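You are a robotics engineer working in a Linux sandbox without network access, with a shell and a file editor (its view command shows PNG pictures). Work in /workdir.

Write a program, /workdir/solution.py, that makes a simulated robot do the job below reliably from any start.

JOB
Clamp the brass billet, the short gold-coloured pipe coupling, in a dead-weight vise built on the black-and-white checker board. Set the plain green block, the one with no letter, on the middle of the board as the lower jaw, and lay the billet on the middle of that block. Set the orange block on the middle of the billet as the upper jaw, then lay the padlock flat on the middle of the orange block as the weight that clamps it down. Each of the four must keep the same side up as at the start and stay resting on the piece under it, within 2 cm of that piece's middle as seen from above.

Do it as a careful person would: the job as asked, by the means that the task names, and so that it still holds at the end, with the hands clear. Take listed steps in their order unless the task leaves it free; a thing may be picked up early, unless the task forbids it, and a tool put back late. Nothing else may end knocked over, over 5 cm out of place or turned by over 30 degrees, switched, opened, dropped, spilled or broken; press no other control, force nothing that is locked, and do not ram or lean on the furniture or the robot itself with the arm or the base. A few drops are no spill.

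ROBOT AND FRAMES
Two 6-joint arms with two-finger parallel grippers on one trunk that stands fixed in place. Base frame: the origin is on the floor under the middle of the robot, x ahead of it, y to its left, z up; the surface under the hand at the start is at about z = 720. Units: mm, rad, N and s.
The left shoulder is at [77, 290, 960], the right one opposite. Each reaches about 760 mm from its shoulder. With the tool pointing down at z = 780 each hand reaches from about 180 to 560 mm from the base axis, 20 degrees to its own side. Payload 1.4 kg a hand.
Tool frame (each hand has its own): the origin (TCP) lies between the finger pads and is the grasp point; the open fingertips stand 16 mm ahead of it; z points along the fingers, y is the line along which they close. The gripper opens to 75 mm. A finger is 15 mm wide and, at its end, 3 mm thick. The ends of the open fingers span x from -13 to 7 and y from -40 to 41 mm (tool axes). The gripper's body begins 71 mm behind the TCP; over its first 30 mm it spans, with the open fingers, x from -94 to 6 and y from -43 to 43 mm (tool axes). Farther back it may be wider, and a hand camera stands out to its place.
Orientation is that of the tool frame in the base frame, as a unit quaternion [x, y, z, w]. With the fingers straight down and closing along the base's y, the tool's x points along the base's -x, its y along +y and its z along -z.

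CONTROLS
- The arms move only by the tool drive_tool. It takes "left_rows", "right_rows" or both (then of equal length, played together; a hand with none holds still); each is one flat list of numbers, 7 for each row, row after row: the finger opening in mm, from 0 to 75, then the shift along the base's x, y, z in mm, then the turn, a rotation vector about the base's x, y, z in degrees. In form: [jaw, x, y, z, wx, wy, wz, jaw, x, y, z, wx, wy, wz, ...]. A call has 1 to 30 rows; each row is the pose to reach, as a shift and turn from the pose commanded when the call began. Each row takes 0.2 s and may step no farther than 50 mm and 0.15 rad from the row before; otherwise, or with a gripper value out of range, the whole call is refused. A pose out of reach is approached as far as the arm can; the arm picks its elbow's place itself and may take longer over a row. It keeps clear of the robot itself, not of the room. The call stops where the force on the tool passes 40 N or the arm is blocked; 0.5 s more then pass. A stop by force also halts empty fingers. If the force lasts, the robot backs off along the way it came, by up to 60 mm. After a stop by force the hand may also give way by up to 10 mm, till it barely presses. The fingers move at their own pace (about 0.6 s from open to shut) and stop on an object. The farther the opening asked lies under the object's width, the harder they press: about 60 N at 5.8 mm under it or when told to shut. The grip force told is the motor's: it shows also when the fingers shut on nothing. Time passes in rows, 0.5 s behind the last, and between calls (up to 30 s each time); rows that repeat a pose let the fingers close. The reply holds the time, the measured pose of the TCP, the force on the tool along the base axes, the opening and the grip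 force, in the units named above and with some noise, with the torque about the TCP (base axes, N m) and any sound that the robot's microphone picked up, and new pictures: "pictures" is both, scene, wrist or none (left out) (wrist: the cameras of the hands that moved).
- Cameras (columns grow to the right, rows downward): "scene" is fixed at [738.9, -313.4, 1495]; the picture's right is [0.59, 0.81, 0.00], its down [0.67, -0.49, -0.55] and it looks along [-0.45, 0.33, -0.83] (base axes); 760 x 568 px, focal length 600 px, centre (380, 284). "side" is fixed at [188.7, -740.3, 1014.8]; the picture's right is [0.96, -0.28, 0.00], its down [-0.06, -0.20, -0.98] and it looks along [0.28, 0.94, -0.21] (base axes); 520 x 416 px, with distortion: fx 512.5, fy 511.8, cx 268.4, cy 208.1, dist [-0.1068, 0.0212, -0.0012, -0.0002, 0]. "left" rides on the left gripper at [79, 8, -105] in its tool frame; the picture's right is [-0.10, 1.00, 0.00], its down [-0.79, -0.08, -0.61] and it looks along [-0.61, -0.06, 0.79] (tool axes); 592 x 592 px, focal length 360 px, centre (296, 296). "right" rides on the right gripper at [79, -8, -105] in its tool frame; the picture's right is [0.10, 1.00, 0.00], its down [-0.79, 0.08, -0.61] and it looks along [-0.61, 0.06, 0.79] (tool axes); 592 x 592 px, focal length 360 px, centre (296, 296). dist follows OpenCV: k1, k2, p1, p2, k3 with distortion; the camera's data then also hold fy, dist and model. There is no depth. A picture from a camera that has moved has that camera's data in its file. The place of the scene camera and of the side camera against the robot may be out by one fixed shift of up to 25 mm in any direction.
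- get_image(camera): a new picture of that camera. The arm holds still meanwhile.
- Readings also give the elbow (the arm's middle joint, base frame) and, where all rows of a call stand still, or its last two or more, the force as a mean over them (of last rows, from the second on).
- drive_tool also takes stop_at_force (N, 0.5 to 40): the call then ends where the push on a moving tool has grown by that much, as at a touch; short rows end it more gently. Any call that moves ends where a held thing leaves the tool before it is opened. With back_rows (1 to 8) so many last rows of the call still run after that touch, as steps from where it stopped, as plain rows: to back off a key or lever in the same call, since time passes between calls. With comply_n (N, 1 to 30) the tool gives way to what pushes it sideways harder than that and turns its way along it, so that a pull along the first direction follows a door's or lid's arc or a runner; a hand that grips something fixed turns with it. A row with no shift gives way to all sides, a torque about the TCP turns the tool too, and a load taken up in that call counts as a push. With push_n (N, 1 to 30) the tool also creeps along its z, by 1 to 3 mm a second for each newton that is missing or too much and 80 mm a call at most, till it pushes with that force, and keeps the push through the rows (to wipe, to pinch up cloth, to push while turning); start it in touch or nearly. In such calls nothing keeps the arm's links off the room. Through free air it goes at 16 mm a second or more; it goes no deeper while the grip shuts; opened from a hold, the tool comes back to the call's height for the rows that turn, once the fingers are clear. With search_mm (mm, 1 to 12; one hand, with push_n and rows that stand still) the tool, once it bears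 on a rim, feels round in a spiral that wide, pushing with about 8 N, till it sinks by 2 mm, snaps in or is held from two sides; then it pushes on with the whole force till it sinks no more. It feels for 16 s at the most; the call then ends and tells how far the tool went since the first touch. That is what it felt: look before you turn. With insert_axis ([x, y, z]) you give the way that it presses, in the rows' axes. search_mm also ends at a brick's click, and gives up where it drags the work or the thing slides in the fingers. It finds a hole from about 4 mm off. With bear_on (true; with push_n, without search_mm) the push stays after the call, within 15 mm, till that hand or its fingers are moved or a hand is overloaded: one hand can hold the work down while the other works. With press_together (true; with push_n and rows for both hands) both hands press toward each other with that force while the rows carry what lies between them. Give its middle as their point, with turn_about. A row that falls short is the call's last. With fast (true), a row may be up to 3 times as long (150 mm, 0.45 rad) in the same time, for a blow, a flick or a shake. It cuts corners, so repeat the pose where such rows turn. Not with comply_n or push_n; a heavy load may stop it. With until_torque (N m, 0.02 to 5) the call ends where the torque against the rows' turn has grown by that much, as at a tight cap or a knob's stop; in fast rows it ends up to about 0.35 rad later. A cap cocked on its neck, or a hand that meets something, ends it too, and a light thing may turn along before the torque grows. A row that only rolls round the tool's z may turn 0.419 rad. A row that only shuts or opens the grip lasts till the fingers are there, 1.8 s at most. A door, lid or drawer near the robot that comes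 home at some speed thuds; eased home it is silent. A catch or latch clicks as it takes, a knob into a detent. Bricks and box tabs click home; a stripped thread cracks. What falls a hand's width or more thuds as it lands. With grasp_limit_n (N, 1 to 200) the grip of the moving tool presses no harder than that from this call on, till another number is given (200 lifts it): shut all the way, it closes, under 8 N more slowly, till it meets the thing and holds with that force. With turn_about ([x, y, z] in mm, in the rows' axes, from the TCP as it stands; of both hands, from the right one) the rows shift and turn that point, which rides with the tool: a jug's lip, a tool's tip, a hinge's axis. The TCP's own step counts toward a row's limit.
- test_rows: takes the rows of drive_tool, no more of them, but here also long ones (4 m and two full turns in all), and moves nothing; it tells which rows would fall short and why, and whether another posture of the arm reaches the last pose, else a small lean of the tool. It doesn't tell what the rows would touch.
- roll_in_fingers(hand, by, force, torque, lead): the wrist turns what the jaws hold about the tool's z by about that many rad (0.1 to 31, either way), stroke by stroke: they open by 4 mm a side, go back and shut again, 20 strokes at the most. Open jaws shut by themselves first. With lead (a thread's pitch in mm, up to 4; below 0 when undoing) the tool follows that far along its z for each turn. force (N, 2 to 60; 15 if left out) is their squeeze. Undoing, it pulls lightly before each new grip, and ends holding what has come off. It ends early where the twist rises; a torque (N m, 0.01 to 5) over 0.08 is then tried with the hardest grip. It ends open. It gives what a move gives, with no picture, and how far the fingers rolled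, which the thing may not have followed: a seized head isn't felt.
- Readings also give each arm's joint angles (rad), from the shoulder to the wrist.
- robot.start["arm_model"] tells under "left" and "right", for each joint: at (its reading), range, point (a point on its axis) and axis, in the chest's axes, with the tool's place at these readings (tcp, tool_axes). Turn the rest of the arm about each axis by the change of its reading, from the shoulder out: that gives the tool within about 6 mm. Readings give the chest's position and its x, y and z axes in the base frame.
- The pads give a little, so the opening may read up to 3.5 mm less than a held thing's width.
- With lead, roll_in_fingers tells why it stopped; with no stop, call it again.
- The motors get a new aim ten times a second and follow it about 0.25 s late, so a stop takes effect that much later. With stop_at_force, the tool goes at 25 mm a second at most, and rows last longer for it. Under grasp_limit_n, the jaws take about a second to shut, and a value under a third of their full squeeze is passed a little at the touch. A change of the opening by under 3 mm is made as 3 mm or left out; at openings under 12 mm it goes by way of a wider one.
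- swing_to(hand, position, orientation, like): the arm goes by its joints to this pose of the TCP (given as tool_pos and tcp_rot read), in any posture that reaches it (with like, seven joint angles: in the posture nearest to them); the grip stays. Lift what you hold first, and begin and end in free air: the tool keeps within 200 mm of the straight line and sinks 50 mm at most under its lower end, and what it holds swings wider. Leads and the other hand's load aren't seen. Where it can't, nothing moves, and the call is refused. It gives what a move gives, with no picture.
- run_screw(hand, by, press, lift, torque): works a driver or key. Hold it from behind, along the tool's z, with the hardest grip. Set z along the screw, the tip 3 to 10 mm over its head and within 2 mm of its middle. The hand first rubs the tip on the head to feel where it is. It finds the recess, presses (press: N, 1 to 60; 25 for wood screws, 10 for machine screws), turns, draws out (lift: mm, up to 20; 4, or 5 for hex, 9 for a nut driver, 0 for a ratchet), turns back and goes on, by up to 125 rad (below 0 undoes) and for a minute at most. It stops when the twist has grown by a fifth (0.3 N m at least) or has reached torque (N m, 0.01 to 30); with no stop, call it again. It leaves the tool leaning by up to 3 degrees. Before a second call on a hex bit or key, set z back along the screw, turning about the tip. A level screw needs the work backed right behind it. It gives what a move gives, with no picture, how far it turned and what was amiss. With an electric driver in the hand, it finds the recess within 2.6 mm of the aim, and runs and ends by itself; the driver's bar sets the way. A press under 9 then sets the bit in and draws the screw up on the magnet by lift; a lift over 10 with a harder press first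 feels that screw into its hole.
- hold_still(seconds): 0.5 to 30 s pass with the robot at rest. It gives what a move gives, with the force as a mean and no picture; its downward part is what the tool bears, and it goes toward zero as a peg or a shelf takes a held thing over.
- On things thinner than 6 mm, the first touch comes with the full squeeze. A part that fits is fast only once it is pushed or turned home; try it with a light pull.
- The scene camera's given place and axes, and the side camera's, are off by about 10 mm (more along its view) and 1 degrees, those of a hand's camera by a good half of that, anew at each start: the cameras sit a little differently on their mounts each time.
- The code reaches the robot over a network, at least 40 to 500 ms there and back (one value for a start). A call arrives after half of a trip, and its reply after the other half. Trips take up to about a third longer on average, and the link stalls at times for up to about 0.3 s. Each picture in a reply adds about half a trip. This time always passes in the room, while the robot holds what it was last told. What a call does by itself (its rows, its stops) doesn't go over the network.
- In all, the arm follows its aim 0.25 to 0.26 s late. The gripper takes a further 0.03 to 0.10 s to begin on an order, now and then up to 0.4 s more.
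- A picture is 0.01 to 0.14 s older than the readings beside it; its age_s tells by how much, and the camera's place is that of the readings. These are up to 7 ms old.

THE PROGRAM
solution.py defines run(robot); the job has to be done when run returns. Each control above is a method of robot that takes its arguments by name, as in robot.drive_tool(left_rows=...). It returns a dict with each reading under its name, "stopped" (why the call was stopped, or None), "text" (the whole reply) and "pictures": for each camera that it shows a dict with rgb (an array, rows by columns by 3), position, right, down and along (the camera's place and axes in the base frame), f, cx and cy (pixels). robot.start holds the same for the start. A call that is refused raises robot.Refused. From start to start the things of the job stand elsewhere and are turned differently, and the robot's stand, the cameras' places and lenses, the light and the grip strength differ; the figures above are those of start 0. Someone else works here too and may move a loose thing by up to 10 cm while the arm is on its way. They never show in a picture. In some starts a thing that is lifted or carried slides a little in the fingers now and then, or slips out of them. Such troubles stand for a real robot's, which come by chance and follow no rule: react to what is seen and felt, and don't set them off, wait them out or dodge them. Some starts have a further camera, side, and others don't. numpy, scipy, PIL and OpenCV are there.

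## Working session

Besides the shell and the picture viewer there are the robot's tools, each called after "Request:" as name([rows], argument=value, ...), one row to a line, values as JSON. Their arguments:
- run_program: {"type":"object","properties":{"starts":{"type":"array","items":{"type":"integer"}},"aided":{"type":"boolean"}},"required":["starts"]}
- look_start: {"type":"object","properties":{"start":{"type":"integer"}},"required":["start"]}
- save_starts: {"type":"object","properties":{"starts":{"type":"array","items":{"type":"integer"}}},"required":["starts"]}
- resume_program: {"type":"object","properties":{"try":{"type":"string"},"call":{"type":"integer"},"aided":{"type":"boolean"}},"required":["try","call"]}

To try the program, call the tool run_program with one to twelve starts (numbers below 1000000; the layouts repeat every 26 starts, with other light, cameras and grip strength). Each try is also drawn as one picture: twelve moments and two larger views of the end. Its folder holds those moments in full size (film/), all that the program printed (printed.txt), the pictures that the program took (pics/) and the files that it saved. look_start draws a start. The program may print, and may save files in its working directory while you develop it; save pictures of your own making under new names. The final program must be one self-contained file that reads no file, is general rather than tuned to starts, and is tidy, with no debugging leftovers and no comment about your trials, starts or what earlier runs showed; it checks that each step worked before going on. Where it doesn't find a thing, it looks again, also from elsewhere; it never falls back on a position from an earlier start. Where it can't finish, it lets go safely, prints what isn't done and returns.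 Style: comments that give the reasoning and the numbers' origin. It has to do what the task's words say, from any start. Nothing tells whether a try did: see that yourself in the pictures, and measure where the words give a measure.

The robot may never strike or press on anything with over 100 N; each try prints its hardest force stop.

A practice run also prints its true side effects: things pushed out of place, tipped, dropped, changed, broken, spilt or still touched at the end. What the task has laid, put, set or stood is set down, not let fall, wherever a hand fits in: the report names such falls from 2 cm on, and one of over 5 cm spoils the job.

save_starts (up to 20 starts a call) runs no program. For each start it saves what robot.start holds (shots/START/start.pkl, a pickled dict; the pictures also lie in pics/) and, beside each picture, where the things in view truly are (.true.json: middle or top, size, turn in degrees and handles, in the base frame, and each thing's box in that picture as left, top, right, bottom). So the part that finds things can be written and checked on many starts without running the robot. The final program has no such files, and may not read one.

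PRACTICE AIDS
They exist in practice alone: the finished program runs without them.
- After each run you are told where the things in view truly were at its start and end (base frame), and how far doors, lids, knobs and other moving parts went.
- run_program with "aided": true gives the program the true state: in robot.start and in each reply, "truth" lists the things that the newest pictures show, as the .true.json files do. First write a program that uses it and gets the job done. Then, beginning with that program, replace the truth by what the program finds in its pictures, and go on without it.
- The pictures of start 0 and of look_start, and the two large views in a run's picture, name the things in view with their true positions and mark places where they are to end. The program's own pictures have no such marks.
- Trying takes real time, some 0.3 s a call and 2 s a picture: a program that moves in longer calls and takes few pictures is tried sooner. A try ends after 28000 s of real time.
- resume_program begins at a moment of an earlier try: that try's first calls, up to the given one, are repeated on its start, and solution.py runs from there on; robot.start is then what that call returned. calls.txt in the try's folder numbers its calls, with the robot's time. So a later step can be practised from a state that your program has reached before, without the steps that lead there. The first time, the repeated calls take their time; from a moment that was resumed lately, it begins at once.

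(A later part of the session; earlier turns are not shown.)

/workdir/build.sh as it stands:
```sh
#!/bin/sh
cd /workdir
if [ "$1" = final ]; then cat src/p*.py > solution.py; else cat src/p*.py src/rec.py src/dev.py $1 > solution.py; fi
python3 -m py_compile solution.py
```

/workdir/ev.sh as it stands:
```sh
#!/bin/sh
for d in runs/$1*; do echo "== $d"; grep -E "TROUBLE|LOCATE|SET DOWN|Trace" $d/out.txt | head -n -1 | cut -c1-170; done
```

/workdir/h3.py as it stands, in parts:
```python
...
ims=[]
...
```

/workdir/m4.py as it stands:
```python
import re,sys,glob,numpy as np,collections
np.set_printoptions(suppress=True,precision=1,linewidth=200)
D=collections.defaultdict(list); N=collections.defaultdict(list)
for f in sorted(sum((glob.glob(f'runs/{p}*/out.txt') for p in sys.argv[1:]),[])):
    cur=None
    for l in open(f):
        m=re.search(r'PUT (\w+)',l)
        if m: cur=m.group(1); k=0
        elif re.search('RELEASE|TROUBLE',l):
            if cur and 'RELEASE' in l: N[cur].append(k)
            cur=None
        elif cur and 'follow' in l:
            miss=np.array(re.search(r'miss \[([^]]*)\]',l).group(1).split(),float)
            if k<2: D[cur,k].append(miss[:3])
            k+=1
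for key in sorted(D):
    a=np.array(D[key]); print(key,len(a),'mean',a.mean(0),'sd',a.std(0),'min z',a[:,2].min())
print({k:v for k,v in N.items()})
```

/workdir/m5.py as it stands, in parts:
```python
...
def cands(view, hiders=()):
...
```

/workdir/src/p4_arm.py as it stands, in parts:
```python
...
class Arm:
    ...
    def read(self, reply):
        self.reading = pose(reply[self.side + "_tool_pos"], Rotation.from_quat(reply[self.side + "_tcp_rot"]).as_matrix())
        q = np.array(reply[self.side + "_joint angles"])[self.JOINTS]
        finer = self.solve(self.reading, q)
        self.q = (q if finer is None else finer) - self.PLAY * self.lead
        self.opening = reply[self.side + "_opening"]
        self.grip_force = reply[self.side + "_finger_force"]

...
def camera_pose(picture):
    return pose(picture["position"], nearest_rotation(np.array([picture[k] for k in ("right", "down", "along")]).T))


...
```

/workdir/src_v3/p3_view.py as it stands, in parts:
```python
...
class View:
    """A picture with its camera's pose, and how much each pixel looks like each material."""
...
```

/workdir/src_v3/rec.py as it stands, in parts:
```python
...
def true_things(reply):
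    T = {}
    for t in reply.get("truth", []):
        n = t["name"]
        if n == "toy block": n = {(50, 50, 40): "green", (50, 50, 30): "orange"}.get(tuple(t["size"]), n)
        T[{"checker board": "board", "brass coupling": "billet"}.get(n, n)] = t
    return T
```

```bash
cd /workdir && cat > m7.py <<'EOF'
import sys
src=open('m5.py').read().split('out=[]')[0]; exec(src)
import types
A=[];B=[]
for d in sorted(glob.glob('runs/01[5678]_*')):
    L=pickle.load(open(d+'/log.pkl','rb')); r=next(x[2] for x in L if x[0]=='get_image'); p=r['pictures']['scene']; t=true_things(L[0][2])
    g,m1,m2,sh=cands(View(p,camera_pose(p))); A.append((round(float(m1),3),round(float(m2),3),round(float(sh),2),d[5:]))
    K=pickle.load(open(d+'/looks.pkl','rb'))
    for k in K[:4]:
        p=L[k['call']][2]['pictures'][k['side']]; g,m1,m2,sh=cands(View(p,camera_pose(p))); B.append((round(float(m1),3),round(float(sh),2),int(np.linalg.norm(g[:2]-t['board']['centre'][:2])),d[5:],k['call']))
print(sorted(A)[:10]); print(sorted(B)[:30]); print(np.percentile([b[0] for b in B],[10,25,50,75]))
EOF
python3 m7.py
```

```text
[(-0.0, -0.0, 0.25, '016_start47'), (0.133, 0.0, 1.0, '017_start67'), (0.168, 0.0, 1.0, '018_start71'), (0.174, 0.149, 0.86, '018_start78'), (0.188, 0.0, 1.0, '015_start32'), (0.191, -0.0, 1.0, '016_start51'), (0.191, -0.0, 1.0, '017_start51'), (0.191, -0.0, 1.0, '018_start51'), (0.193, 0.006, 1.0, '017_start65'), (0.195, -0.0, 1.0, '018_start76')]
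[(-0.0, -0.0, 438, '018_start69', 30), (0.0, -0.0, 468, '016_start44', 30), (-0.0, -0.0, 468, '016_start44', 32), (0.0, -0.0, 468, '018_start70', 30), (0.0, -0.0, 468, '018_start70', 32), (0.0, -0.0, 478, '015_start34', 32), (0.0, 0.0, 478, '017_start60', 30), (0.0, 0.0, 478, '017_start60', 32), (0.0, -0.0, 501, '015_start39', 32), (-0.0, -0.0, 501, '017_start65', 34), (0.0, 0.0, 502, '016_start50', 32), (-0.0, -0.0, 502, '018_start76', 32), (-0.0, 0.0, 521, '018_start74', 32), (0.0, 0.0, 525, '016_start53', 32), (-0.0, -0.0, 525, '018_start71', 32), (-0.0, -0.0, 525, '018_start71', 35), (-0.0, -0.0, 534, '016_start51', 30), (-0.0, -0.0, 534, '016_start51', 32), (0.0, 0.0, 534, '017_start51', 30), (-0.0, -0.0, 534, '017_start51', 32), (0.0, -0.0, 534, '018_start51', 30), (-0.0, 0.0, 534, '018_start51', 32), (-0.0, 0.0, 534, '018_start77', 30), (0.0, 0.0, 534, '018_start77', 32), (0.0, -0.0, 541, '015_start26', 32), (-0.0, -0.0, 541, '016_start52', 32), (0.0, 0.0, 541, '018_start78', 32), (-0.0, 0.0, 546, '015_start32', 32), (-0.0, -0.0, 546, '015_start32', 37), (-0.0, -0.0, 546, '017_start58', 32)]
[0.   0.   0.1  0.18]
```

```bash
cd /workdir && cat > m8.py <<'EOF'
import sys
src=open('m5.py').read().split('out=[]')[0]; exec(src)
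L=pickle.load(open('runs/016_start47/log.pkl','rb')); t=true_things(L[0][2]); ims=[]
for i,(n,kw,r) in enumerate(L[:12]):
    for cam,p in r.get('pictures',{}).items():
        if cam=='side': continue
        g,m1,m2,sh=cands(View(p,camera_pose(p))); print(i,n,cam,round(float(m1),3),round(float(sh),2),(g[:2]-t['board']['centre'][:2]).round())
        if i>0 and len(ims)<4: ims.append(cv2.resize(p['rgb'],(int(p['rgb'].shape[1]*500/p['rgb'].shape[0]),500)))
cv2.imwrite('viz/a.png',np.hstack(ims)[:,:,::-1])
B=[]
for d in sorted(glob.glob('runs/01[5678]_*')):
    L=pickle.load(open(d+'/log.pkl','rb')); t=true_things(L[0][2]); K=pickle.load(open(d+'/looks.pkl','rb')); m=[]
    for k in K[:4]:
        p=L[k['call']][2]['pictures'][k['side']]; g,m1,m2,sh=cands(View(p,camera_pose(p))); m.append(f"{m1:.2f}/{int(np.linalg.norm(g[:2]-t['board']['centre'][:2]))}")
    print(d[5:],*m)
EOF
python3 m8.py
```

```text
0 start scene -0.0 0.25 [-274. -344.]
0 start right 0.114 1.0 [-14.   8.]
0 start left 0.098 0.74 [-12. -38.]
3 get_image scene -0.0 0.25 [-274. -344.]
5 drive_tool right 0.135 0.62 [-4. 10.]
7 drive_tool right 0.194 1.0 [-4.  6.]
9 drive_tool right 0.232 1.0 [-8.  6.]
11 drive_tool right 0.203 1.0 [-8.  8.]
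015_start26 0.01/36 0.00/541 0.18/9 0.13/13
015_start28 0.14/23 0.20/9 0.08/36 0.15/23
015_start30 0.00/36 0.00/552 0.21/14 -0.00/552
015_start32 0.09/15 -0.00/546 0.18/13 -0.00/546
015_start33 0.17/23 0.00/576 -0.00/576 0.00/576
015_start34 0.01/37 0.00/478 0.20/2 0.21/5
015_start36 0.16/2 0.20/6 0.15/25 0.14/26
015_start39 0.18/26 0.00/501 0.22/12 0.21/15
015_start46 0.10/14 0.17/24 0.10/29 0.10/28
015_start49 0.13/19 0.10/30 0.15/31 0.19/30
016_start37 0.11/31 0.00/568 0.22/10 0.00/568
016_start41 0.13/26 0.14/13 0.21/1 0.21/37
016_start42 0.18/26 0.08/24 0.12/26 -0.00/606
016_start44 0.00/468 -0.00/468 0.19/17 0.23/10
016_start47 0.07/10 0.09/30 0.13/10 0.23/12
016_start50 0.03/44 0.00/502 0.09/3 0.13/23
016_start51 -0.00/534 -0.00/534 0.19/8 0.10/18
016_start52 0.09/41 -0.00/541 0.17/13 0.03/19
016_start53 0.17/29 0.00/525 0.20/25 0.16/23
016_start54 0.10/25 0.07/21 0.12/35 0.20/18
016_start55 0.08/57 0.19/27 0.18/29 0.21/33
016_start56 0.00/552 -0.00/552 0.20/12 0.09/14
017_start51 0.00/534 -0.00/534 0.20/8 0.09/18
017_start57 0.00/24 0.15/31 0.10/12 0.14/21
017_start58 0.07/40 -0.00/546 0.15/13 0.00/546
017_start59 0.19/9 -0.00/576 0.02/21 -0.00/576
017_start60 0.00/478 0.00/478 0.20/11 0.24/5
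017_start61 0.11/17 0.23/3 0.12/30 0.21/18
017_start62 0.17/4 0.22/3 0.14/27 0.12/30
017_start63 0.08/58 -0.00/568 0.21/9 -0.00/568
017_start64 0.10/53 0.04/28 0.06/34 0.10/29
017_start65 0.19/18 -0.00/501 0.22/15 0.23/18
017_start66 0.13/34 0.15/22 0.12/17 -0.00/602
017_start67 0.14/25 0.19/14 0.22/5 0.19/35
018_start51 0.00/534 -0.00/534 0.21/8 0.08/17
018_start68 0.06/29 0.00/606 0.10/24 -0.00/606
018_start69 -0.00/438 0.13/24 0.10/17 0.16/16
018_start70 0.00/468 0.00/468 0.19/19 0.24/7
018_start71 0.20/8 -0.00/525 -0.00/525 0.05/46
018_start72 0.10/13 0.24/19 0.06/30 0.09/30
018_start73 0.10/20 0.17/25 0.12/2 0.23/2
018_start74 0.14/19 -0.00/521 0.00/43 0.09/34
018_start75 0.13/15 0.09/26 0.12/43 0.17/39
018_start76 0.02/48 -0.00/502 0.09/4 0.09/23
018_start77 -0.00/534 0.00/534 0.20/25 0.18/21
018_start78 0.08/29 0.00/541 0.17/14 0.05/21
```

View /workdir/viz/a.png

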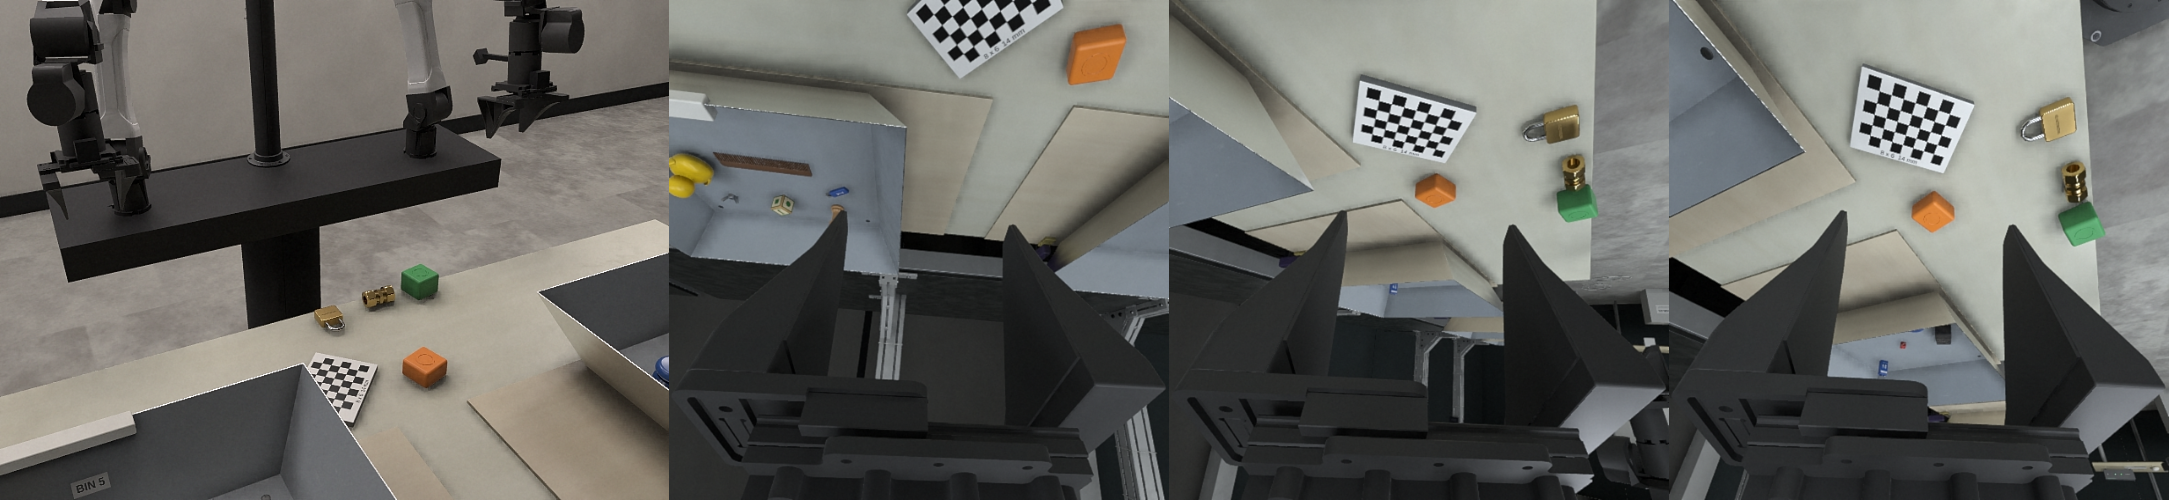

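Request:
run_program(starts=[76,79,80,81,82,83,84,85,86,87,88,89], aided=true)

```text
start 76: the program ran to its end; ended at 307 s after 133 calls; force stops 0; side effects: none; picture: runs/019_start76/film.png
truly, at the start (base frame, mm): toy block middle [350.0, 162.0, 740.0], turned -177.0 degrees; checker board middle [501.0, -31.0, 725.0], turned 11.0 degrees; brass coupling middle [390.0, 88.0, 734.0], turned -90.0 degrees; toy block middle [467.0, 155.0, 735.0], turned 75.0 degrees; padlock middle [360.0, 6.0, 727.0], turned -90.0 degrees
truly, at the end (base frame, mm): toy block middle [500.0, -27.0, 750.0], turned 120.0 degrees; checker board middle [501.0, -31.0, 725.0], turned 11.0 degrees; brass coupling middle [502.0, -30.0, 783.0], turned -121.0 degrees; toy block middle [503.0, -31.0, 812.0], turned 58.0 degrees; padlock middle [510.0, -25.0, 835.0], turned -61.0 degrees
The vise stands: green block, billet, orange block, padlock.

start 79: the program ran to its end; ended at 311 s after 140 calls; force stops 0; side effects: none; picture: runs/019_start79/film.png
truly, at the start (base frame, mm): toy block middle [446.0, 127.0, 740.0], turned -117.0 degrees; checker board middle [559.0, -42.0, 725.0], turned 168.0 degrees; brass coupling middle [387.0, 21.0, 734.0], turned -90.0 degrees; toy block middle [608.0, 121.0, 735.0], turned 117.0 degrees; padlock middle [413.0, -82.0, 727.0], turned -90.0 degrees
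truly, at the end (base frame, mm): toy block middle [560.0, -47.0, 750.0], turned -151.0 degrees; checker board middle [559.0, -42.0, 725.0], turned 168.0 degrees; brass coupling middle [561.0, -46.0, 783.0], turned -60.0 degrees; toy block middle [564.0, -46.0, 812.0], turned 60.0 degrees; padlock middle [571.0, -43.0, 834.0], turned -61.0 degrees
The vise stands: green block, billet, orange block, padlock.

start 80: the program ran to its end; ended at 296 s after 135 calls; force stops 0; side effects: none; picture: runs/019_start80/film.png
truly, at the start (base frame, mm): toy block middle [391.0, 126.0, 740.0], turned -149.0 degrees; checker board middle [525.0, -75.0, 725.0], turned -144.0 degrees; brass coupling middle [355.0, -51.0, 734.0], turned -90.0 degrees; toy block middle [528.0, 147.0, 735.0], turned 137.0 degrees; padlock middle [361.0, -251.0, 727.0], turned -90.0 degrees
truly, at the end (base frame, mm): toy block middle [526.0, -78.0, 750.0], turned -150.0 degrees; checker board middle [525.0, -75.0, 725.0], turned -144.0 degrees; brass coupling middle [525.0, -78.0, 783.0], turned -60.0 degrees; toy block middle [526.0, -79.0, 812.0], turned 45.0 degrees; padlock middle [535.0, -73.0, 835.0], turned -60.0 degrees
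The vise stands: green block, billet, orange block, padlock.

start 81: the program ran to its end; ended at 268 s after 128 calls; force stops 0; side effects: none; picture: runs/019_start81/film.png
truly, at the start (base frame, mm): toy block middle [398.0, 74.0, 740.0], turned 56.0 degrees; checker board middle [575.0, -128.0, 725.0], turned 76.0 degrees; brass coupling middle [499.0, -8.0, 734.0], turned -90.0 degrees; toy block middle [548.0, 83.0, 735.0], turned -110.0 degrees; padlock middle [456.0, -210.0, 727.0], turned -90.0 degrees
truly, at the end (base frame, mm): toy block middle [569.0, -126.0, 750.0], turned 44.0 degrees; checker board middle [575.0, -128.0, 725.0], turned 76.0 degrees; brass coupling middle [566.0, -127.0, 783.0], turned -76.0 degrees; toy block middle [567.0, -127.0, 812.0], turned -165.0 degrees; padlock middle [575.0, -126.0, 835.0], turned -76.0 degrees
The vise stands: green block, billet, orange block, padlock.

start 82: the program ran to its end; ended at 306 s after 137 calls; force stops 0; side effects: none; picture: runs/019_start82/film.png
truly, at the start (base frame, mm): toy block middle [395.0, 107.0, 740.0], turned 65.0 degrees; checker board middle [560.0, -9.0, 725.0], turned 142.0 degrees; brass coupling middle [383.0, -72.0, 734.0], turned -90.0 degrees; toy block middle [521.0, 164.0, 735.0], turned 4.0 degrees; padlock middle [407.0, -182.0, 727.0], turned -90.0 degrees
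truly, at the end (base frame, mm): toy block middle [556.0, -15.0, 750.0], turned 31.0 degrees; checker board middle [560.0, -9.0, 725.0], turned 142.0 degrees; brass coupling middle [558.0, -13.0, 783.0], turned -59.0 degrees; toy block middle [558.0, -13.0, 812.0], turned -29.0 degrees; padlock middle [566.0, -7.0, 835.0], turned -59.0 degrees
The vise stands: green block, billet, orange block, padlock.

start 83: the program ran to its end; ended at 305 s after 130 calls; force stops 0; side effects: none; picture: runs/019_start83/film.png
truly, at the start (base frame, mm): toy block middle [381.0, 110.0, 740.0], turned -90.0 degrees; checker board middle [500.0, -116.0, 725.0], turned 13.0 degrees; brass coupling middle [335.0, -21.0, 734.0], turned -90.0 degrees; toy block middle [511.0, 120.0, 735.0], turned -90.0 degrees; padlock middle [442.0, -215.0, 727.0], turned -90.0 degrees
truly, at the end (base frame, mm): toy block middle [499.0, -113.0, 750.0], turned -150.0 degrees; checker board middle [500.0, -116.0, 725.0], turned 13.0 degrees; brass coupling middle [501.0, -113.0, 783.0], turned -74.0 degrees; toy block middle [501.0, -113.0, 812.0], turned -135.0 degrees; padlock middle [511.0, -110.0, 835.0], turned -75.0 degrees
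The vise stands: green block, billet, orange block, padlock.

start 84: the program ran to its end; ended at 306 s after 126 calls; force stops 0; side effects: none; picture: runs/019_start84/film.png
truly, at the start (base frame, mm): toy block middle [369.0, 164.0, 740.0], turned 128.0 degrees; checker board middle [546.0, -7.0, 725.0], turned 82.0 degrees; brass coupling middle [436.0, 11.0, 734.0], turned -90.0 degrees; toy block middle [523.0, 170.0, 735.0], turned -28.0 degrees; padlock middle [406.0, -75.0, 727.0], turned -90.0 degrees
truly, at the end (base frame, mm): toy block middle [540.0, -9.0, 750.0], turned 119.0 degrees; checker board middle [546.0, -7.0, 725.0], turned 81.0 degrees; brass coupling middle [539.0, -9.0, 783.0], turned -60.0 degrees; toy block middle [538.0, -9.0, 812.0], turned -30.0 degrees; padlock middle [546.0, -5.0, 835.0], turned -60.0 degrees
The vise stands: green block, billet, orange block, padlock.

start 85: the program ran to its end; ended at 317 s after 137 calls; force stops 0; side effects: none; picture: runs/019_start85/film.png
truly, at the start (base frame, mm): toy block middle [393.0, 123.0, 740.0], turned -28.0 degrees; checker board middle [580.0, 5.0, 725.0], turned -148.0 degrees; brass coupling middle [435.0, -10.0, 734.0], turned -90.0 degrees; toy block middle [557.0, 161.0, 735.0], turned -28.0 degrees; padlock middle [393.0, -199.0, 727.0], turned -90.0 degrees; yo-yo middle [777.0, 325.0, 748.0], turned -89.0 degrees; door stop middle [754.0, 457.0, 745.0], turned -111.0 degrees
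truly, at the end (base frame, mm): toy block middle [583.0, 2.0, 750.0], turned -30.0 degrees; checker board middle [580.0, 5.0, 725.0], turned -148.0 degrees; brass coupling middle [580.0, 2.0, 783.0], turned -121.0 degrees; toy block middle [580.0, 3.0, 812.0], turned -121.0 degrees; padlock middle [590.0, 9.0, 835.0], turned -61.0 degrees
The vise stands: green block, billet, orange block, padlock.

start 86: the program ran to its end; ended at 332 s after 134 calls; force stops 0; side effects: none; picture: runs/019_start86/film.png
truly, at the start (base frame, mm): toy block middle [424.0, 95.0, 740.0], turned -52.0 degrees; checker board middle [533.0, -82.0, 725.0], turned 151.0 degrees; brass coupling middle [396.0, 2.0, 734.0], turned -90.0 degrees; toy block middle [533.0, 97.0, 735.0], turned 13.0 degrees; padlock middle [407.0, -160.0, 727.0], turned -90.0 degrees
truly, at the end (base frame, mm): toy block middle [529.0, -87.0, 750.0], turned -71.0 degrees; checker board middle [533.0, -82.0, 725.0], turned 151.0 degrees; brass coupling middle [529.0, -88.0, 783.0], turned -73.0 degrees; toy block middle [529.0, -86.0, 812.0], turned -43.0 degrees; padlock middle [537.0, -82.0, 835.0], turned -72.0 degrees
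The vise stands: green block, billet, orange block, padlock.

start 87: the program ran to its end; ended at 277 s after 126 calls; force stops 0; side effects: none; picture: runs/019_start87/film.png
truly, at the start (base frame, mm): toy block middle [340.0, 122.0, 740.0], turned 98.0 degrees; checker board middle [517.0, -128.0, 725.0], turned 106.0 degrees; brass coupling middle [498.0, -3.0, 734.0], turned -90.0 degrees; toy block middle [415.0, 136.0, 735.0], turned -169.0 degrees; padlock middle [380.0, -183.0, 727.0], turned -90.0 degrees
truly, at the end (base frame, mm): toy block middle [513.0, -131.0, 750.0], turned 134.0 degrees; checker board middle [517.0, -128.0, 725.0], turned 106.0 degrees; brass coupling middle [513.0, -131.0, 783.0], turned -76.0 degrees; toy block middle [511.0, -129.0, 812.0], turned -166.0 degrees; padlock middle [520.0, -127.0, 835.0], turned -77.0 degrees
The vise stands: green block, billet, orange block, padlock.

start 88: the program ran to its end; ended at 311 s after 133 calls; force stops 0; side effects: none; picture: runs/019_start88/film.png
truly, at the start (base frame, mm): toy block middle [428.0, 125.0, 740.0], turned 36.0 degrees; checker board middle [546.0, -121.0, 725.0], turned 101.0 degrees; brass coupling middle [397.0, -39.0, 734.0], turned -90.0 degrees; toy block middle [586.0, 113.0, 735.0], turned -55.0 degrees; padlock middle [406.0, -144.0, 727.0], turned -90.0 degrees
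truly, at the end (base frame, mm): toy block middle [541.0, -123.0, 750.0], turned 14.0 degrees; checker board middle [546.0, -121.0, 725.0], turned 101.0 degrees; brass coupling middle [542.0, -121.0, 783.0], turned -76.0 degrees; toy block middle [542.0, -122.0, 812.0], turned -137.0 degrees; padlock middle [551.0, -120.0, 835.0], turned -76.0 degrees
The vise stands: green block, billet, orange block, padlock.

start 89: the program ran to its end; ended at 315 s after 134 calls; force stops 0; side effects: none; picture: runs/019_start89/film.png
truly, at the start (base frame, mm): toy block middle [403.0, 158.0, 740.0], turned -97.0 degrees; checker board middle [545.0, 20.0, 725.0], turned 161.0 degrees; brass coupling middle [396.0, 69.0, 734.0], turned -90.0 degrees; toy block middle [510.0, 193.0, 735.0], turned 133.0 degrees; padlock middle [456.0, -144.0, 727.0], turned -90.0 degrees; yo-yo middle [727.0, 375.0, 748.0], turned -89.0 degrees
truly, at the end (base frame, mm): toy block middle [542.0, 16.0, 750.0], turned -148.0 degrees; checker board middle [545.0, 20.0, 725.0], turned 161.0 degrees; brass coupling middle [542.0, 16.0, 783.0], turned -119.0 degrees; toy block middle [544.0, 18.0, 812.0], turned 63.0 degrees; padlock middle [554.0, 26.0, 835.0], turned -58.0 degrees
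The vise stands: green block, billet, orange block, padlock.
```

```bash
cd /workdir; ./ev.sh 019_; python3 m1.py 019_ | grep '{'; python3 m4.py 018_ 019_
```

```text
== runs/019_start76
== runs/019_start79
== runs/019_start80
== runs/019_start81
== runs/019_start82
== runs/019_start83
== runs/019_start84
== runs/019_start85
== runs/019_start86
== runs/019_start87
== runs/019_start88
== runs/019_start89
019_start80 55 green    r hand [-0.7 -0.3  0.4] open: {'green': [-2, 0, -2]} back: 
019_start84 53 green    r hand [-0.9  0.2 -0.1] open: {'green': [1, 0, -3]} back: 
019_start86 59 green    r hand [-0.3 -0.5 -0.1] open: {'green': [-1, -2, -2]} back: 
019_start89 101 orange   l hand [ 0.1 -0.8  0.1] open: {'orange': [2, 2, 0]} back: 
('billet', 0) 24 mean [ 0.3 -0.1  1.4] sd [0.7 0.8 0.8] min z -1.4
('billet', 1) 24 mean [ 0.  -0.1  1.3] sd [0.9 0.8 1.4] min z -2.2
('green', 0) 24 mean [0.5 0.1 1.6] sd [1.1 1.  1.1] min z -0.8
('green', 1) 24 mean [0.7 0.4 2. ] sd [1.6 1.  1.6] min z -1.1
('orange', 0) 24 mean [-0.1 -0.4  1.8] sd [0.5 0.7 1. ] min z -0.1
('orange', 1) 24 mean [-0.  -0.2  1.5] sd [0.9 0.8 1.7] min z -2.6
('padlock', 0) 25 mean [-0.2  0.   1.3] sd [0.7 0.5 0.7] min z 0.0
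('padlock', 1) 25 mean [-0.5 -0.2 -0.1] sd [0.9 0.7 1.5] min z -2.8
{'green': [4, 5, 4, 4, 4, 3, 3, 4, 4, 4, 5, 5, 5, 5, 4, 4, 4, 4, 3, 4, 4, 4, 4, 4], 'billet': [4, 4, 3, 4, 4, 4, 3, 4, 4, 3, 3, 5, 4, 5, 4, 3, 4, 3, 3, 3, 4, 3, 4, 4], 'orange': [5, 4, 4, 5, 4, 4, 3, 4, 3, 4, 4, 4, 4, 5, 4, 4, 5, 4, 3, 6, 3, 3, 4, 4], 'padlock': [3, 5, 4, 3, 3, 3, 3, 3, 3, 3, 3, 4, 3, 4, 4, 3, 6, 3, 3, 4, 3, 3, 3, 4]}
```

```bash
cd /workdir && ./build.sh final && wc -l solution.py && cat solution.py | sed -n 1,420p
```

```text
1401 solution.py
"""Build a dead-weight vise on the checker board: green block, brass billet, orange block, padlock.

The arms are soft and lie degrees off their readings, while the billet's upper flat, on which
the last two pieces have to balance, is only 15 mm wide. So the work is done by sight:

1. Each hand camera looks at the board from six postures, which gives that arm's joint errors.
2. A survey maps the bins and finds the pieces, by fitting their outlines to the pictures.
3. Each piece is taken and lowered in small steps, with a look after each. The held piece and
   what is to bear it show in one picture, so their offset is known whatever the arm's error.
4. What the pictures show decides the next step. So a piece that has been moved, or has slid
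   or slipped in the fingers, is found and taken again, and the pieces still go on in order.

Lengths are in mm and angles in rad. Poses are 4 x 4 matrices, in the base frame unless said otherwise.
"""
import contextlib
import itertools

import cv2
import numpy as np
from scipy.optimize import least_squares
from scipy.spatial import ConvexHull
from scipy.spatial.transform import Rotation

DEG = np.pi / 180
UP = np.array([0.0, 0.0, 1.0])
TABLE = 720.0   # the height of its top, as the task gives it


# ---------------------------------------------------------------- poses

def pose(xyz=(0, 0, 0), turn=(0, 0, 0)):
    """Pose from a position and a rotation vector or matrix."""
    T = np.eye(4)
    turn = np.asarray(turn, float)
    T[:3, :3] = turn if turn.ndim == 2 else cv2.Rodrigues(turn)[0]
    T[:3, 3] = xyz
    return T


def inv(T):
    return pose(-T[:3, :3].T @ T[:3, 3], T[:3, :3].T)


def apply(T, points):
    return np.asarray(points, float) @ T[:3, :3].T + T[:3, 3]


def rotvec(R):
    return Rotation.from_matrix(R).as_rotvec()


def nearest_rotation(M):
    u, _, vt = np.linalg.svd(M)
    return u @ vt


def difference(A, B):
    """Shift and turn, in base axes, that take pose B to pose A."""
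    return np.r_[A[:3, 3] - B[:3, 3], rotvec(A[:3, :3] @ B[:3, :3].T)]


def moved(T, step):
    """T shifted by step[:3] and turned about its own origin by step[3:], in base axes."""
    step = np.r_[step, 0, 0, 0][:6].astype(float)
    return pose(T[:3, 3] + step[:3], cv2.Rodrigues(step[3:])[0] @ T[:3, :3])


def level(xyz, yaw):
    return pose(xyz, (0, 0, yaw))


def yaw_of(T):
    return np.arctan2(T[1, 0] - T[0, 1], T[0, 0] + T[1, 1])


def lean_of(T):
    return np.arccos(np.clip(T[2, 2], -1, 1))


def wrap(angle, period=2 * np.pi):
    return (angle + period / 2) % period - period / 2


def tool_axes(yaw, tilt):
    """Fingers down, then tipped forward by tilt, forward being the heading yaw; they close level."""
    return cv2.Rodrigues(UP * yaw)[0] @ cv2.Rodrigues(np.array([0, -tilt, 0.0]))[0] @ np.diag([-1.0, 1, -1])


# ---------------------------------------------------------------- shapes (unions of convex parts)

def rounded_box(size, corner, edge):
    """Box about the origin, its upright edges rounded by corner and the others by edge."""
    x, y, z = np.array(size) / 2
    points = []
    for a, b in itertools.product(np.linspace(0, np.pi / 2, 5), np.linspace(0, np.pi / 2, 4)):
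        r = corner - edge + edge * np.cos(b)
        points.append([x - corner + r * np.cos(a), y - corner + r * np.sin(a), z - edge + edge * np.sin(b)])
    return np.concatenate([np.array(points) * s for s in itertools.product((-1, 1), repeat=3)])


def box_corners(low, high):
    return np.array(list(itertools.product(*zip(low, high))), float)


def finger_parts(opening):
    """Tip and root of both fingers in the tool frame, measured in the hand cameras' pictures."""
    knee = [[6.5, 7.7, -11.5], [6.5, 0, -11.5], [-4.5, 0, 16]]
    tip = np.array(knee + [[6.5, 0, 16], [6.5, 2.7, 16], [-3, 2.7, 16]])
    root = np.array(knee + [[6.5, 25.9, -55], [6.5, 0, -55], [-64, 0, -55]])
    return [(part + [0, opening / 2, 0]) * [1, side, 1] for side in (1, -1) for part in (tip, root)]


# What the hand camera sees of the fingers' bases and the gripper's body.
PALM = box_corners((-94, -70, -100), (8, 70, -50))


def hex_nut(y0, y1, flats, chamfer):
    """Hexagon along y with a corner up, its corners turned off at both ends."""
    a = np.arange(24) * np.pi / 12
    r = flats / 2 / np.cos(a % (np.pi / 3) - np.pi / 6)
    cut = chamfer * (r - r.min()) / np.ptp(r)
    rings = [(y0 + 0 * a, r.min()), (y0 + cut, r), (y1 - cut, r), (y1 + 0 * a, r.min())]
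    return np.concatenate([np.c_[k * np.sin(a), y, k * np.cos(a)] for y, k in rings])


def tube(y0, y1, radius):
    a = np.arange(24) * np.pi / 12
    return np.concatenate([np.c_[radius * np.sin(a), y + 0 * a, radius * np.cos(a)] for y in (y0, y1)])


class Piece:
    """One of the four. Its origin is its balance point, at half height; the fingers close along its y.

    parts is what shows in its material's colour, low and high bound all of it, and that
    outline repeats when it is turned by period.
    """

    def __init__(self, name, material, weight, parts, low, high, period):
        self.name, self.material, self.weight, self.parts, self.period = name, material, weight, parts, period
        self.box = box_corners(low, high)
        self.width, self.height = high[1] - low[1], high[2] - low[2]
        self.shape = (material, parts)

    def at(self, T):
        return [apply(T, part) for part in self.parts]


# Sizes as measured in the hand cameras' pictures, with the board's squares for scale; weights, in N, by the arm's droop.
GREEN = Piece("green block", "green", 0.45, [rounded_box((50, 50, 40), 5, 4.5)],
              (-25, -25, -20), (25, 25, 20), np.pi / 2)
BILLET = Piece("billet", "brass", 0.9, [hex_nut(10.6, 26, 26.8, 1.2), hex_nut(-26, -10.6, 26.8, 1.2),
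                                        hex_nut(-3.4, 3.4, 24.1, 0.7), tube(-10.6, 10.6, 10.6)],
               (-15.5, -26, -13.5), (15.5, 26, 13.5), np.pi)
ORANGE = Piece("orange block", "orange", 0.35, [rounded_box((50, 50, 30), 5, 4.5)],
               (-25, -25, -15), (25, 25, 15), np.pi / 2)
# The steel shackle sticks out along x, and draws the balance point 3 mm out of the brass body's middle.
PADLOCK = Piece("padlock", "brass", 1.3, [rounded_box((36, 40, 15.3), 4.4, 2) - [3, 0, 0]],
                (-21, -20, -7.6), (41, 20, 7.6), np.pi)
SHACKLE = np.array([[28 + 10 * np.cos(a), 10 * np.sin(a), 0] for a in np.linspace(-2, 2, 15)])
PIECES = [GREEN, BILLET, ORANGE, PADLOCK]


# ---------------------------------------------------------------- pictures

class View:
    """A picture with its camera's pose, and how much each pixel looks like each material."""

    def __init__(self, picture, camera, fingers=()):
        self.camera, self.to_camera = camera, inv(camera)
        self.f = picture["f"]
        self.centre = np.array([picture["cx"], picture["cy"]]) - 0.5
        self.rgb = picture["rgb"].astype(np.float32)
        self.grey = self.rgb.mean(axis=2)
        self.fingers = list(fingers)
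        # Logarithms of colour ratios don't depend on brightness, and the pale table gives
        # the camera's colour cast. As (red/green, green/blue), green paint then lies near
        # (-0.55, 0.37), orange paint near (0.48, 0.6), brass near (0.15, 0.35), the bins near (-0.04, -0.11).
        self.log = log = np.log(cv2.GaussianBlur(self.rgb, (0, 0), 0.7) + 10)
        rg, gb = log[..., 0] - log[..., 1], log[..., 1] - log[..., 2]
        pale = (self.grey >= np.percentile(self.grey, 60)) & (np.hypot(rg, gb) < 0.3)
        rg, gb = rg - np.median(rg[pale]), gb - np.median(gb[pale])
        self.white = float(np.median(self.grey[pale]))
        self.masks = {
            "green": ramp(-rg, 0.05, 0.45),
            "orange": ramp(rg, 0.2, 0.42),
            "brass": ramp(gb, 0.05, 0.3) * ramp(rg, -0.15, -0.02) * ramp(-rg, -0.42, -0.28),
            "bin": ramp(-rg - gb, 0.06, 0.18) * (gb < 0) * (self.grey > 0.3 * self.white),
            "dark": ramp(-self.grey / self.white, -0.75, -0.35),
        }

    def project(self, points):
        p = apply(self.to_camera, points)
        return self.f * p[..., :2] / np.maximum(p[..., 2:], 1.0) + self.centre

    def on_plane(self, pixels, z):
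        """Where the rays of these pixels meet the level plane at height z (NaN if they don't)."""
        xy = (np.asarray(pixels, float) - self.centre) / self.f
        ray = np.concatenate([xy, np.ones_like(xy[..., :1])], axis=-1) @ self.camera[:3, :3].T
        drop = np.where(ray[..., 2:] < -0.03, ray[..., 2:], np.nan)
        return self.camera[:3, 3] + ray * (z - self.camera[2, 3]) / drop

    def within(self, pixels, margin=0):
        size = np.array(self.grey.shape[::-1])
        return np.all((pixels >= margin) & (pixels <= size - 1 - margin), axis=-1)

    def cover(self, parts, grow=0):
        """Mask of the pixels that these convex parts (in the base frame) take up."""
        mask = np.zeros(self.grey.shape, np.uint8)
        for part in parts:
            if apply(self.to_camera, part)[:, 2].min() > 5:
                hull = cv2.convexHull(np.round(self.project(part) * 8).astype(np.int32))
                cv2.fillConvexPoly(mask, hull, 1, shift=3)
        return cv2.dilate(mask, np.ones((2 * grow + 1,) * 2, np.uint8)) if grow else mask


def ramp(x, low, high):
    return np.clip((x - low) / (high - low), 0, 1).astype(np.float32)


def sample(image, pixels):
    xy = np.atleast_3d(pixels).astype(np.float32) if pixels.ndim == 3 else pixels[None].astype(np.float32)
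    values = cv2.remap(image, xy, None, cv2.INTER_LINEAR, borderMode=cv2.BORDER_REPLICATE)
    return values if pixels.ndim == 3 else values[0]


def outline(view, parts, hidden):
    """Points on the silhouette of a union of convex parts, every 3 px.

    Gives them in space and in the picture, their outward normals, and the share of the
    silhouette that is neither hidden nor out of the picture.
    """
    rims, hulls = [], []
    for part in parts:
        flat = view.project(part)
        ring = cv2.convexHull(flat.astype(np.float32), returnPoints=False)[:, 0]
        if cv2.contourArea(flat[ring].astype(np.float32), oriented=True) < 0:
            ring = ring[::-1]
        side = np.roll(flat[ring], -1, axis=0) - flat[ring]
        length = np.linalg.norm(side, axis=1) + 1e-9
        normal = np.c_[side[:, 1], -side[:, 0]] / length[:, None]
        run = np.r_[0, np.cumsum(length)]
        at = np.arange(1.5, run[-1], max(3.0, run[-1] / 400))
        k = np.searchsorted(run, at) - 1
        share = ((at - run[k]) / length[k])[:, None]
        rims.append((part[ring[k]] * (1 - share) + part[np.roll(ring, -1)[k]] * share, normal[k]))
        hulls.append((normal, np.sum(normal * flat[ring], axis=1)))
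    points, normals = (np.concatenate(x) for x in zip(*rims))
    pixels = view.project(points)
    outer = np.ones(len(points), bool)
    for normal, offset in hulls:
        outer &= ((pixels + 2.5 * normals) @ normal.T - offset).max(axis=1) > 0
    seen = outer & view.within(pixels, 4) & (apply(view.to_camera, points)[:, 2] > 20)
    if seen.any():
        seen &= sample(hidden, pixels) == 0
    return points[seen], pixels[seen], normals[seen], seen.sum() / max(outer.sum(), 1)


def find_edges(view, material, pixels, normals, reach):
    """Along each normal, the distance in px to the edge, how clear it is, and how clearly the material ends there.

    From afar the material's mask picks the edge. From near any change of colour counts too, since
    brass mirrors its neighbours and paint goes grey in the hand's shadow. The steepest change,
    which the mask's thresholds don't bias, then places the edge to a fraction of a pixel.
    """
    along = np.arange(-2 * reach - 10, 2 * reach + 11) * 0.5
    line = pixels[:, None] + along[None, :, None] * normals[:, None]
    kernel = np.r_[np.ones(7), 0, -np.ones(7)][None].astype(np.float32) / 7
    step = score = cv2.filter2D(sample(view.masks[material], line), -1, kernel)
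    if reach <= 6:
        change = np.linalg.norm(cv2.filter2D(sample(view.log, line), -1, kernel[:, 4:-4] * 7 / 3), axis=2)
        score = step + 0.6 * change / (change + 0.3)
    rows = np.arange(len(pixels))
    best = np.where(np.abs(along) <= reach, score - 0.25 * np.abs(along) / max(reach, 6), -9).argmax(axis=1)
    colour = sample(view.rgb, line)
    slope = np.zeros_like(step)
    slope[:, 1:-1] = np.sum((colour[:, 2:] - colour[:, :-2]) ** 2, axis=2)
    near = np.abs(along - along[best][:, None]) <= 1.5
    peak = np.where(near, slope, -1).argmax(axis=1)
    weight = np.where(np.abs(along - along[peak][:, None]) <= 1.0, slope, 0) + 1e-9
    return weight @ along / weight.sum(axis=1), ramp(score[rows, best], 0.1, 0.4), ramp(step[rows, best], 0.1, 0.4)


class Fit:
    """A fitted pose, with the shares of the outline that are in view, on an edge, and on the material's edge."""

    def __init__(self, T, seen=0.0, edged=0.0, match=0.0):
        self.T, self.seen, self.edged, self.match = T, seen, edged, match

    def found(self, edged):
        """Whether enough of the outline is in view and lies on edges, over half as much on the material's."""
        return self.seen >= 0.4 and self.edged >= edged and self.match >= 0.55 * edged


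def fit(view, shapes, guess, spread, hiders=(), reach=16, axes=np.eye(3)):
    """Move a rigid set of (material, convex parts) from the guess till its outline meets the picture's.

    spread holds the guess's standard deviations: shift in mm and turn in rad, along the given axes.
    Later shapes may hide earlier ones, and hiders (convex parts in the base frame) hide all.
    """
    T, result = guess, Fit(guess)
    both = np.kron(np.eye(2), axes)
    prior = both @ np.diag(1 / np.square(spread)) @ both.T
    fixed = view.cover(hiders, 3)
    for radius in [r for r in (40, 40, 26, 26, 16, 16, 10, 10, 6, 6, 4, 3, 3, 3) if r <= reach]:
        hidden, found, seen = fixed, [], []
        for k, (material, parts) in reversed(list(enumerate(shapes))):
            parts = [apply(T, part) for part in parts]
            points, pixels, normals, share = outline(view, parts, hidden)
            seen.append(share)
            if len(points):
                found.append((points, normals) + find_edges(view, material, pixels, normals, radius))
            if k:
                hidden = hidden | view.cover(parts, 3)
        if sum(len(f[0]) for f in found) < 10:
            return Fit(guess)
        points, normals, miss, clear, ends = (np.concatenate(x) for x in zip(*found))
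        p = apply(view.to_camera, points)
        pull = np.c_[normals, -np.sum(normals * p[:, :2], axis=1) / p[:, 2]] * view.f / p[:, 2:]
        pull = pull @ view.camera[:3, :3].T
        J = np.c_[pull, np.cross(points - T[:3, 3], pull)]
        step, drift = np.zeros(6), difference(guess, T)
        for scale in (radius / 2, radius / 3, radius / 4):
            weight = clear / (1 + ((miss - J @ step) / scale) ** 2) ** 2 / max(1.0, scale) ** 2
            step = np.linalg.solve(J.T @ (J * weight[:, None]) + prior, J.T @ (weight * miss) + prior @ drift)
        T = moved(T, step)
        # The picture is sharp to 1.5 px, and the shapes are true to 0.8 mm.
        met = np.abs(miss - J @ step) < np.maximum(1.5, 0.8 * view.f / p[:, 2])
        result = Fit(T, max(seen), np.mean(met & (clear > 0.5)), np.mean(met & (ends > 0.5)))
    return result


def refit(view, shapes, guess, spread, hiders, reach):
    """Fit from a guess that may be exact. Then a short reach is surer, as it can't jump to a face's inner edge."""
    near, far = (fit(view, shapes, guess, spread, hiders, r) for r in (3, reach))
    return near if near.edged > max(0.7, far.edged - 0.03) else far


# ---------------------------------------------------------------- one arm

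class Trouble(Exception):
    """A step did not work; the caller looks again and tries anew."""
    weight = 1


class Impasse(Trouble):
    """Every way has been tried in vain, which is worth repeating only twice."""
    weight = 5


class Arm:
    """Kinematics and motion of one arm. All poses are true ones, not those that the motors read."""

    JOINTS = [0, 1, 3, 4, 5, 6]   # the third of the seven listed joints is fixed
    # The two joints that gravity doesn't hold to one side have play: the link trails the motor by this much.
    PLAY = np.array([0.19, 0, 0, 0, 0, 0.09]) * DEG
    # Friction stops each motor this far short of its command (commanded less read angles).
    LAG = np.array([0.2, 0.68, 0.45, 0.32, 0.32, 0.3]) * DEG
    # A joint turns back only for a move of this size, which is about a millimetre at the tool.
    LEAST = np.array([0.15, 0.2, 0.25, 0.4, 0.4, 0.4]) * DEG
    # A load pulls the motors off their command like springs of so many N m to the radian.
    STIFFNESS = np.array([80, 80, 80, 10, 10, 10])

    def __init__(self, robot, side):
        self.robot, self.side = robot, side
        model, chest = robot.start["arm_model"][side], np.array(robot.start["chest position"])
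        self.zero = np.array(model["at"])[self.JOINTS]
        self.limits = np.array(model["range"])[self.JOINTS].T
        self.points = np.array(model["point"])[self.JOINTS] + chest
        self.axes = np.array(model["axis"])[self.JOINTS]
        self.axes /= np.linalg.norm(self.axes, axis=1)[:, None]
        self.tool_at_zero = pose(model["tcp"] + chest, nearest_rotation(np.array(model["tool_axes"]).T))
        self.base = self.points[0, :2]
        # Six joint offsets, the sag of the three joints that bear the arm, and the lean of its stand.
        self.errors = np.zeros(11)
        self.lead = np.zeros(6)   # the way each joint last turned, from -1 to 1
        self.bias = np.zeros(6)   # what the commands still fall short by, learnt move by move
        self.jaw, self.load = 75.0, 0.0
        self.read(robot.start)
        self.command = self.reading
        self.mount = inv(self.reading) @ camera_pose(robot.start["pictures"][side])

    def chain(self, q):
        """The tool's pose, and a point on each joint's axis and its direction."""
        R, t, points, axes = np.eye(3), np.zeros(3), [], []
        for point, axis, angle in zip(self.points, self.axes, q - self.zero):
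            points.append(R @ point + t)
            axes.append(R @ axis)
            R = R @ cv2.Rodrigues(axis * angle)[0]
            t = points[-1] - R @ point
        return pose(t, R) @ self.tool_at_zero, np.array(points), np.array(axes)

    def solve(self, T, q):
        """Joint angles for the tool pose T, by damped Newton steps from q; None if out of reach."""
        for _ in range(30):
            now, points, axes = self.chain(q)
            turn = cv2.Rodrigues(T[:3, :3] @ now[:3, :3].T)[0][:, 0]
            miss = np.r_[T[:3, 3] - now[:3, 3], 200 * turn]
            if miss @ miss < 1e-3:
                return q
            J = np.vstack([np.cross(axes, now[:3, 3] - points).T, 200 * axes.T])
            step = np.linalg.solve(J.T @ J + 20 * np.eye(6), J.T @ miss)
            q = np.clip(q + step * min(1.0, 0.5 / np.abs(step).max()), *self.limits)
        return None

    def heading(self, point):
        return np.arctan2(point[1] - self.base[1], point[0] - self.base[0])

    def posture(self, T):
        """Joint angles for T, or None where they would lie at a joint's end or the elbow is near straight."""
        if np.linalg.norm(apply(T, [-43, 0, -166]) - self.points[1]) > 620:
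            return None
        turn = self.heading(apply(T, [-43, 0, -166])) * self.axes[0, 2]
        q = self.solve(inv(self.stand(self.errors)) @ T, np.array([turn, 0.7, 1.4, 0.7, np.pi / 2, 0.0]))
        if q is None:
            return None
        read = q - self.error(q, self.errors)
        roomy = np.all((read > self.limits[0] + 0.05) & (read < self.limits[1] - 0.05))
        # The elbow is straight at 0.24 rad; near that, friction's dead band grows large at the tool.
        return q if roomy and min(q[2], read[2]) > 0.5 else None
```

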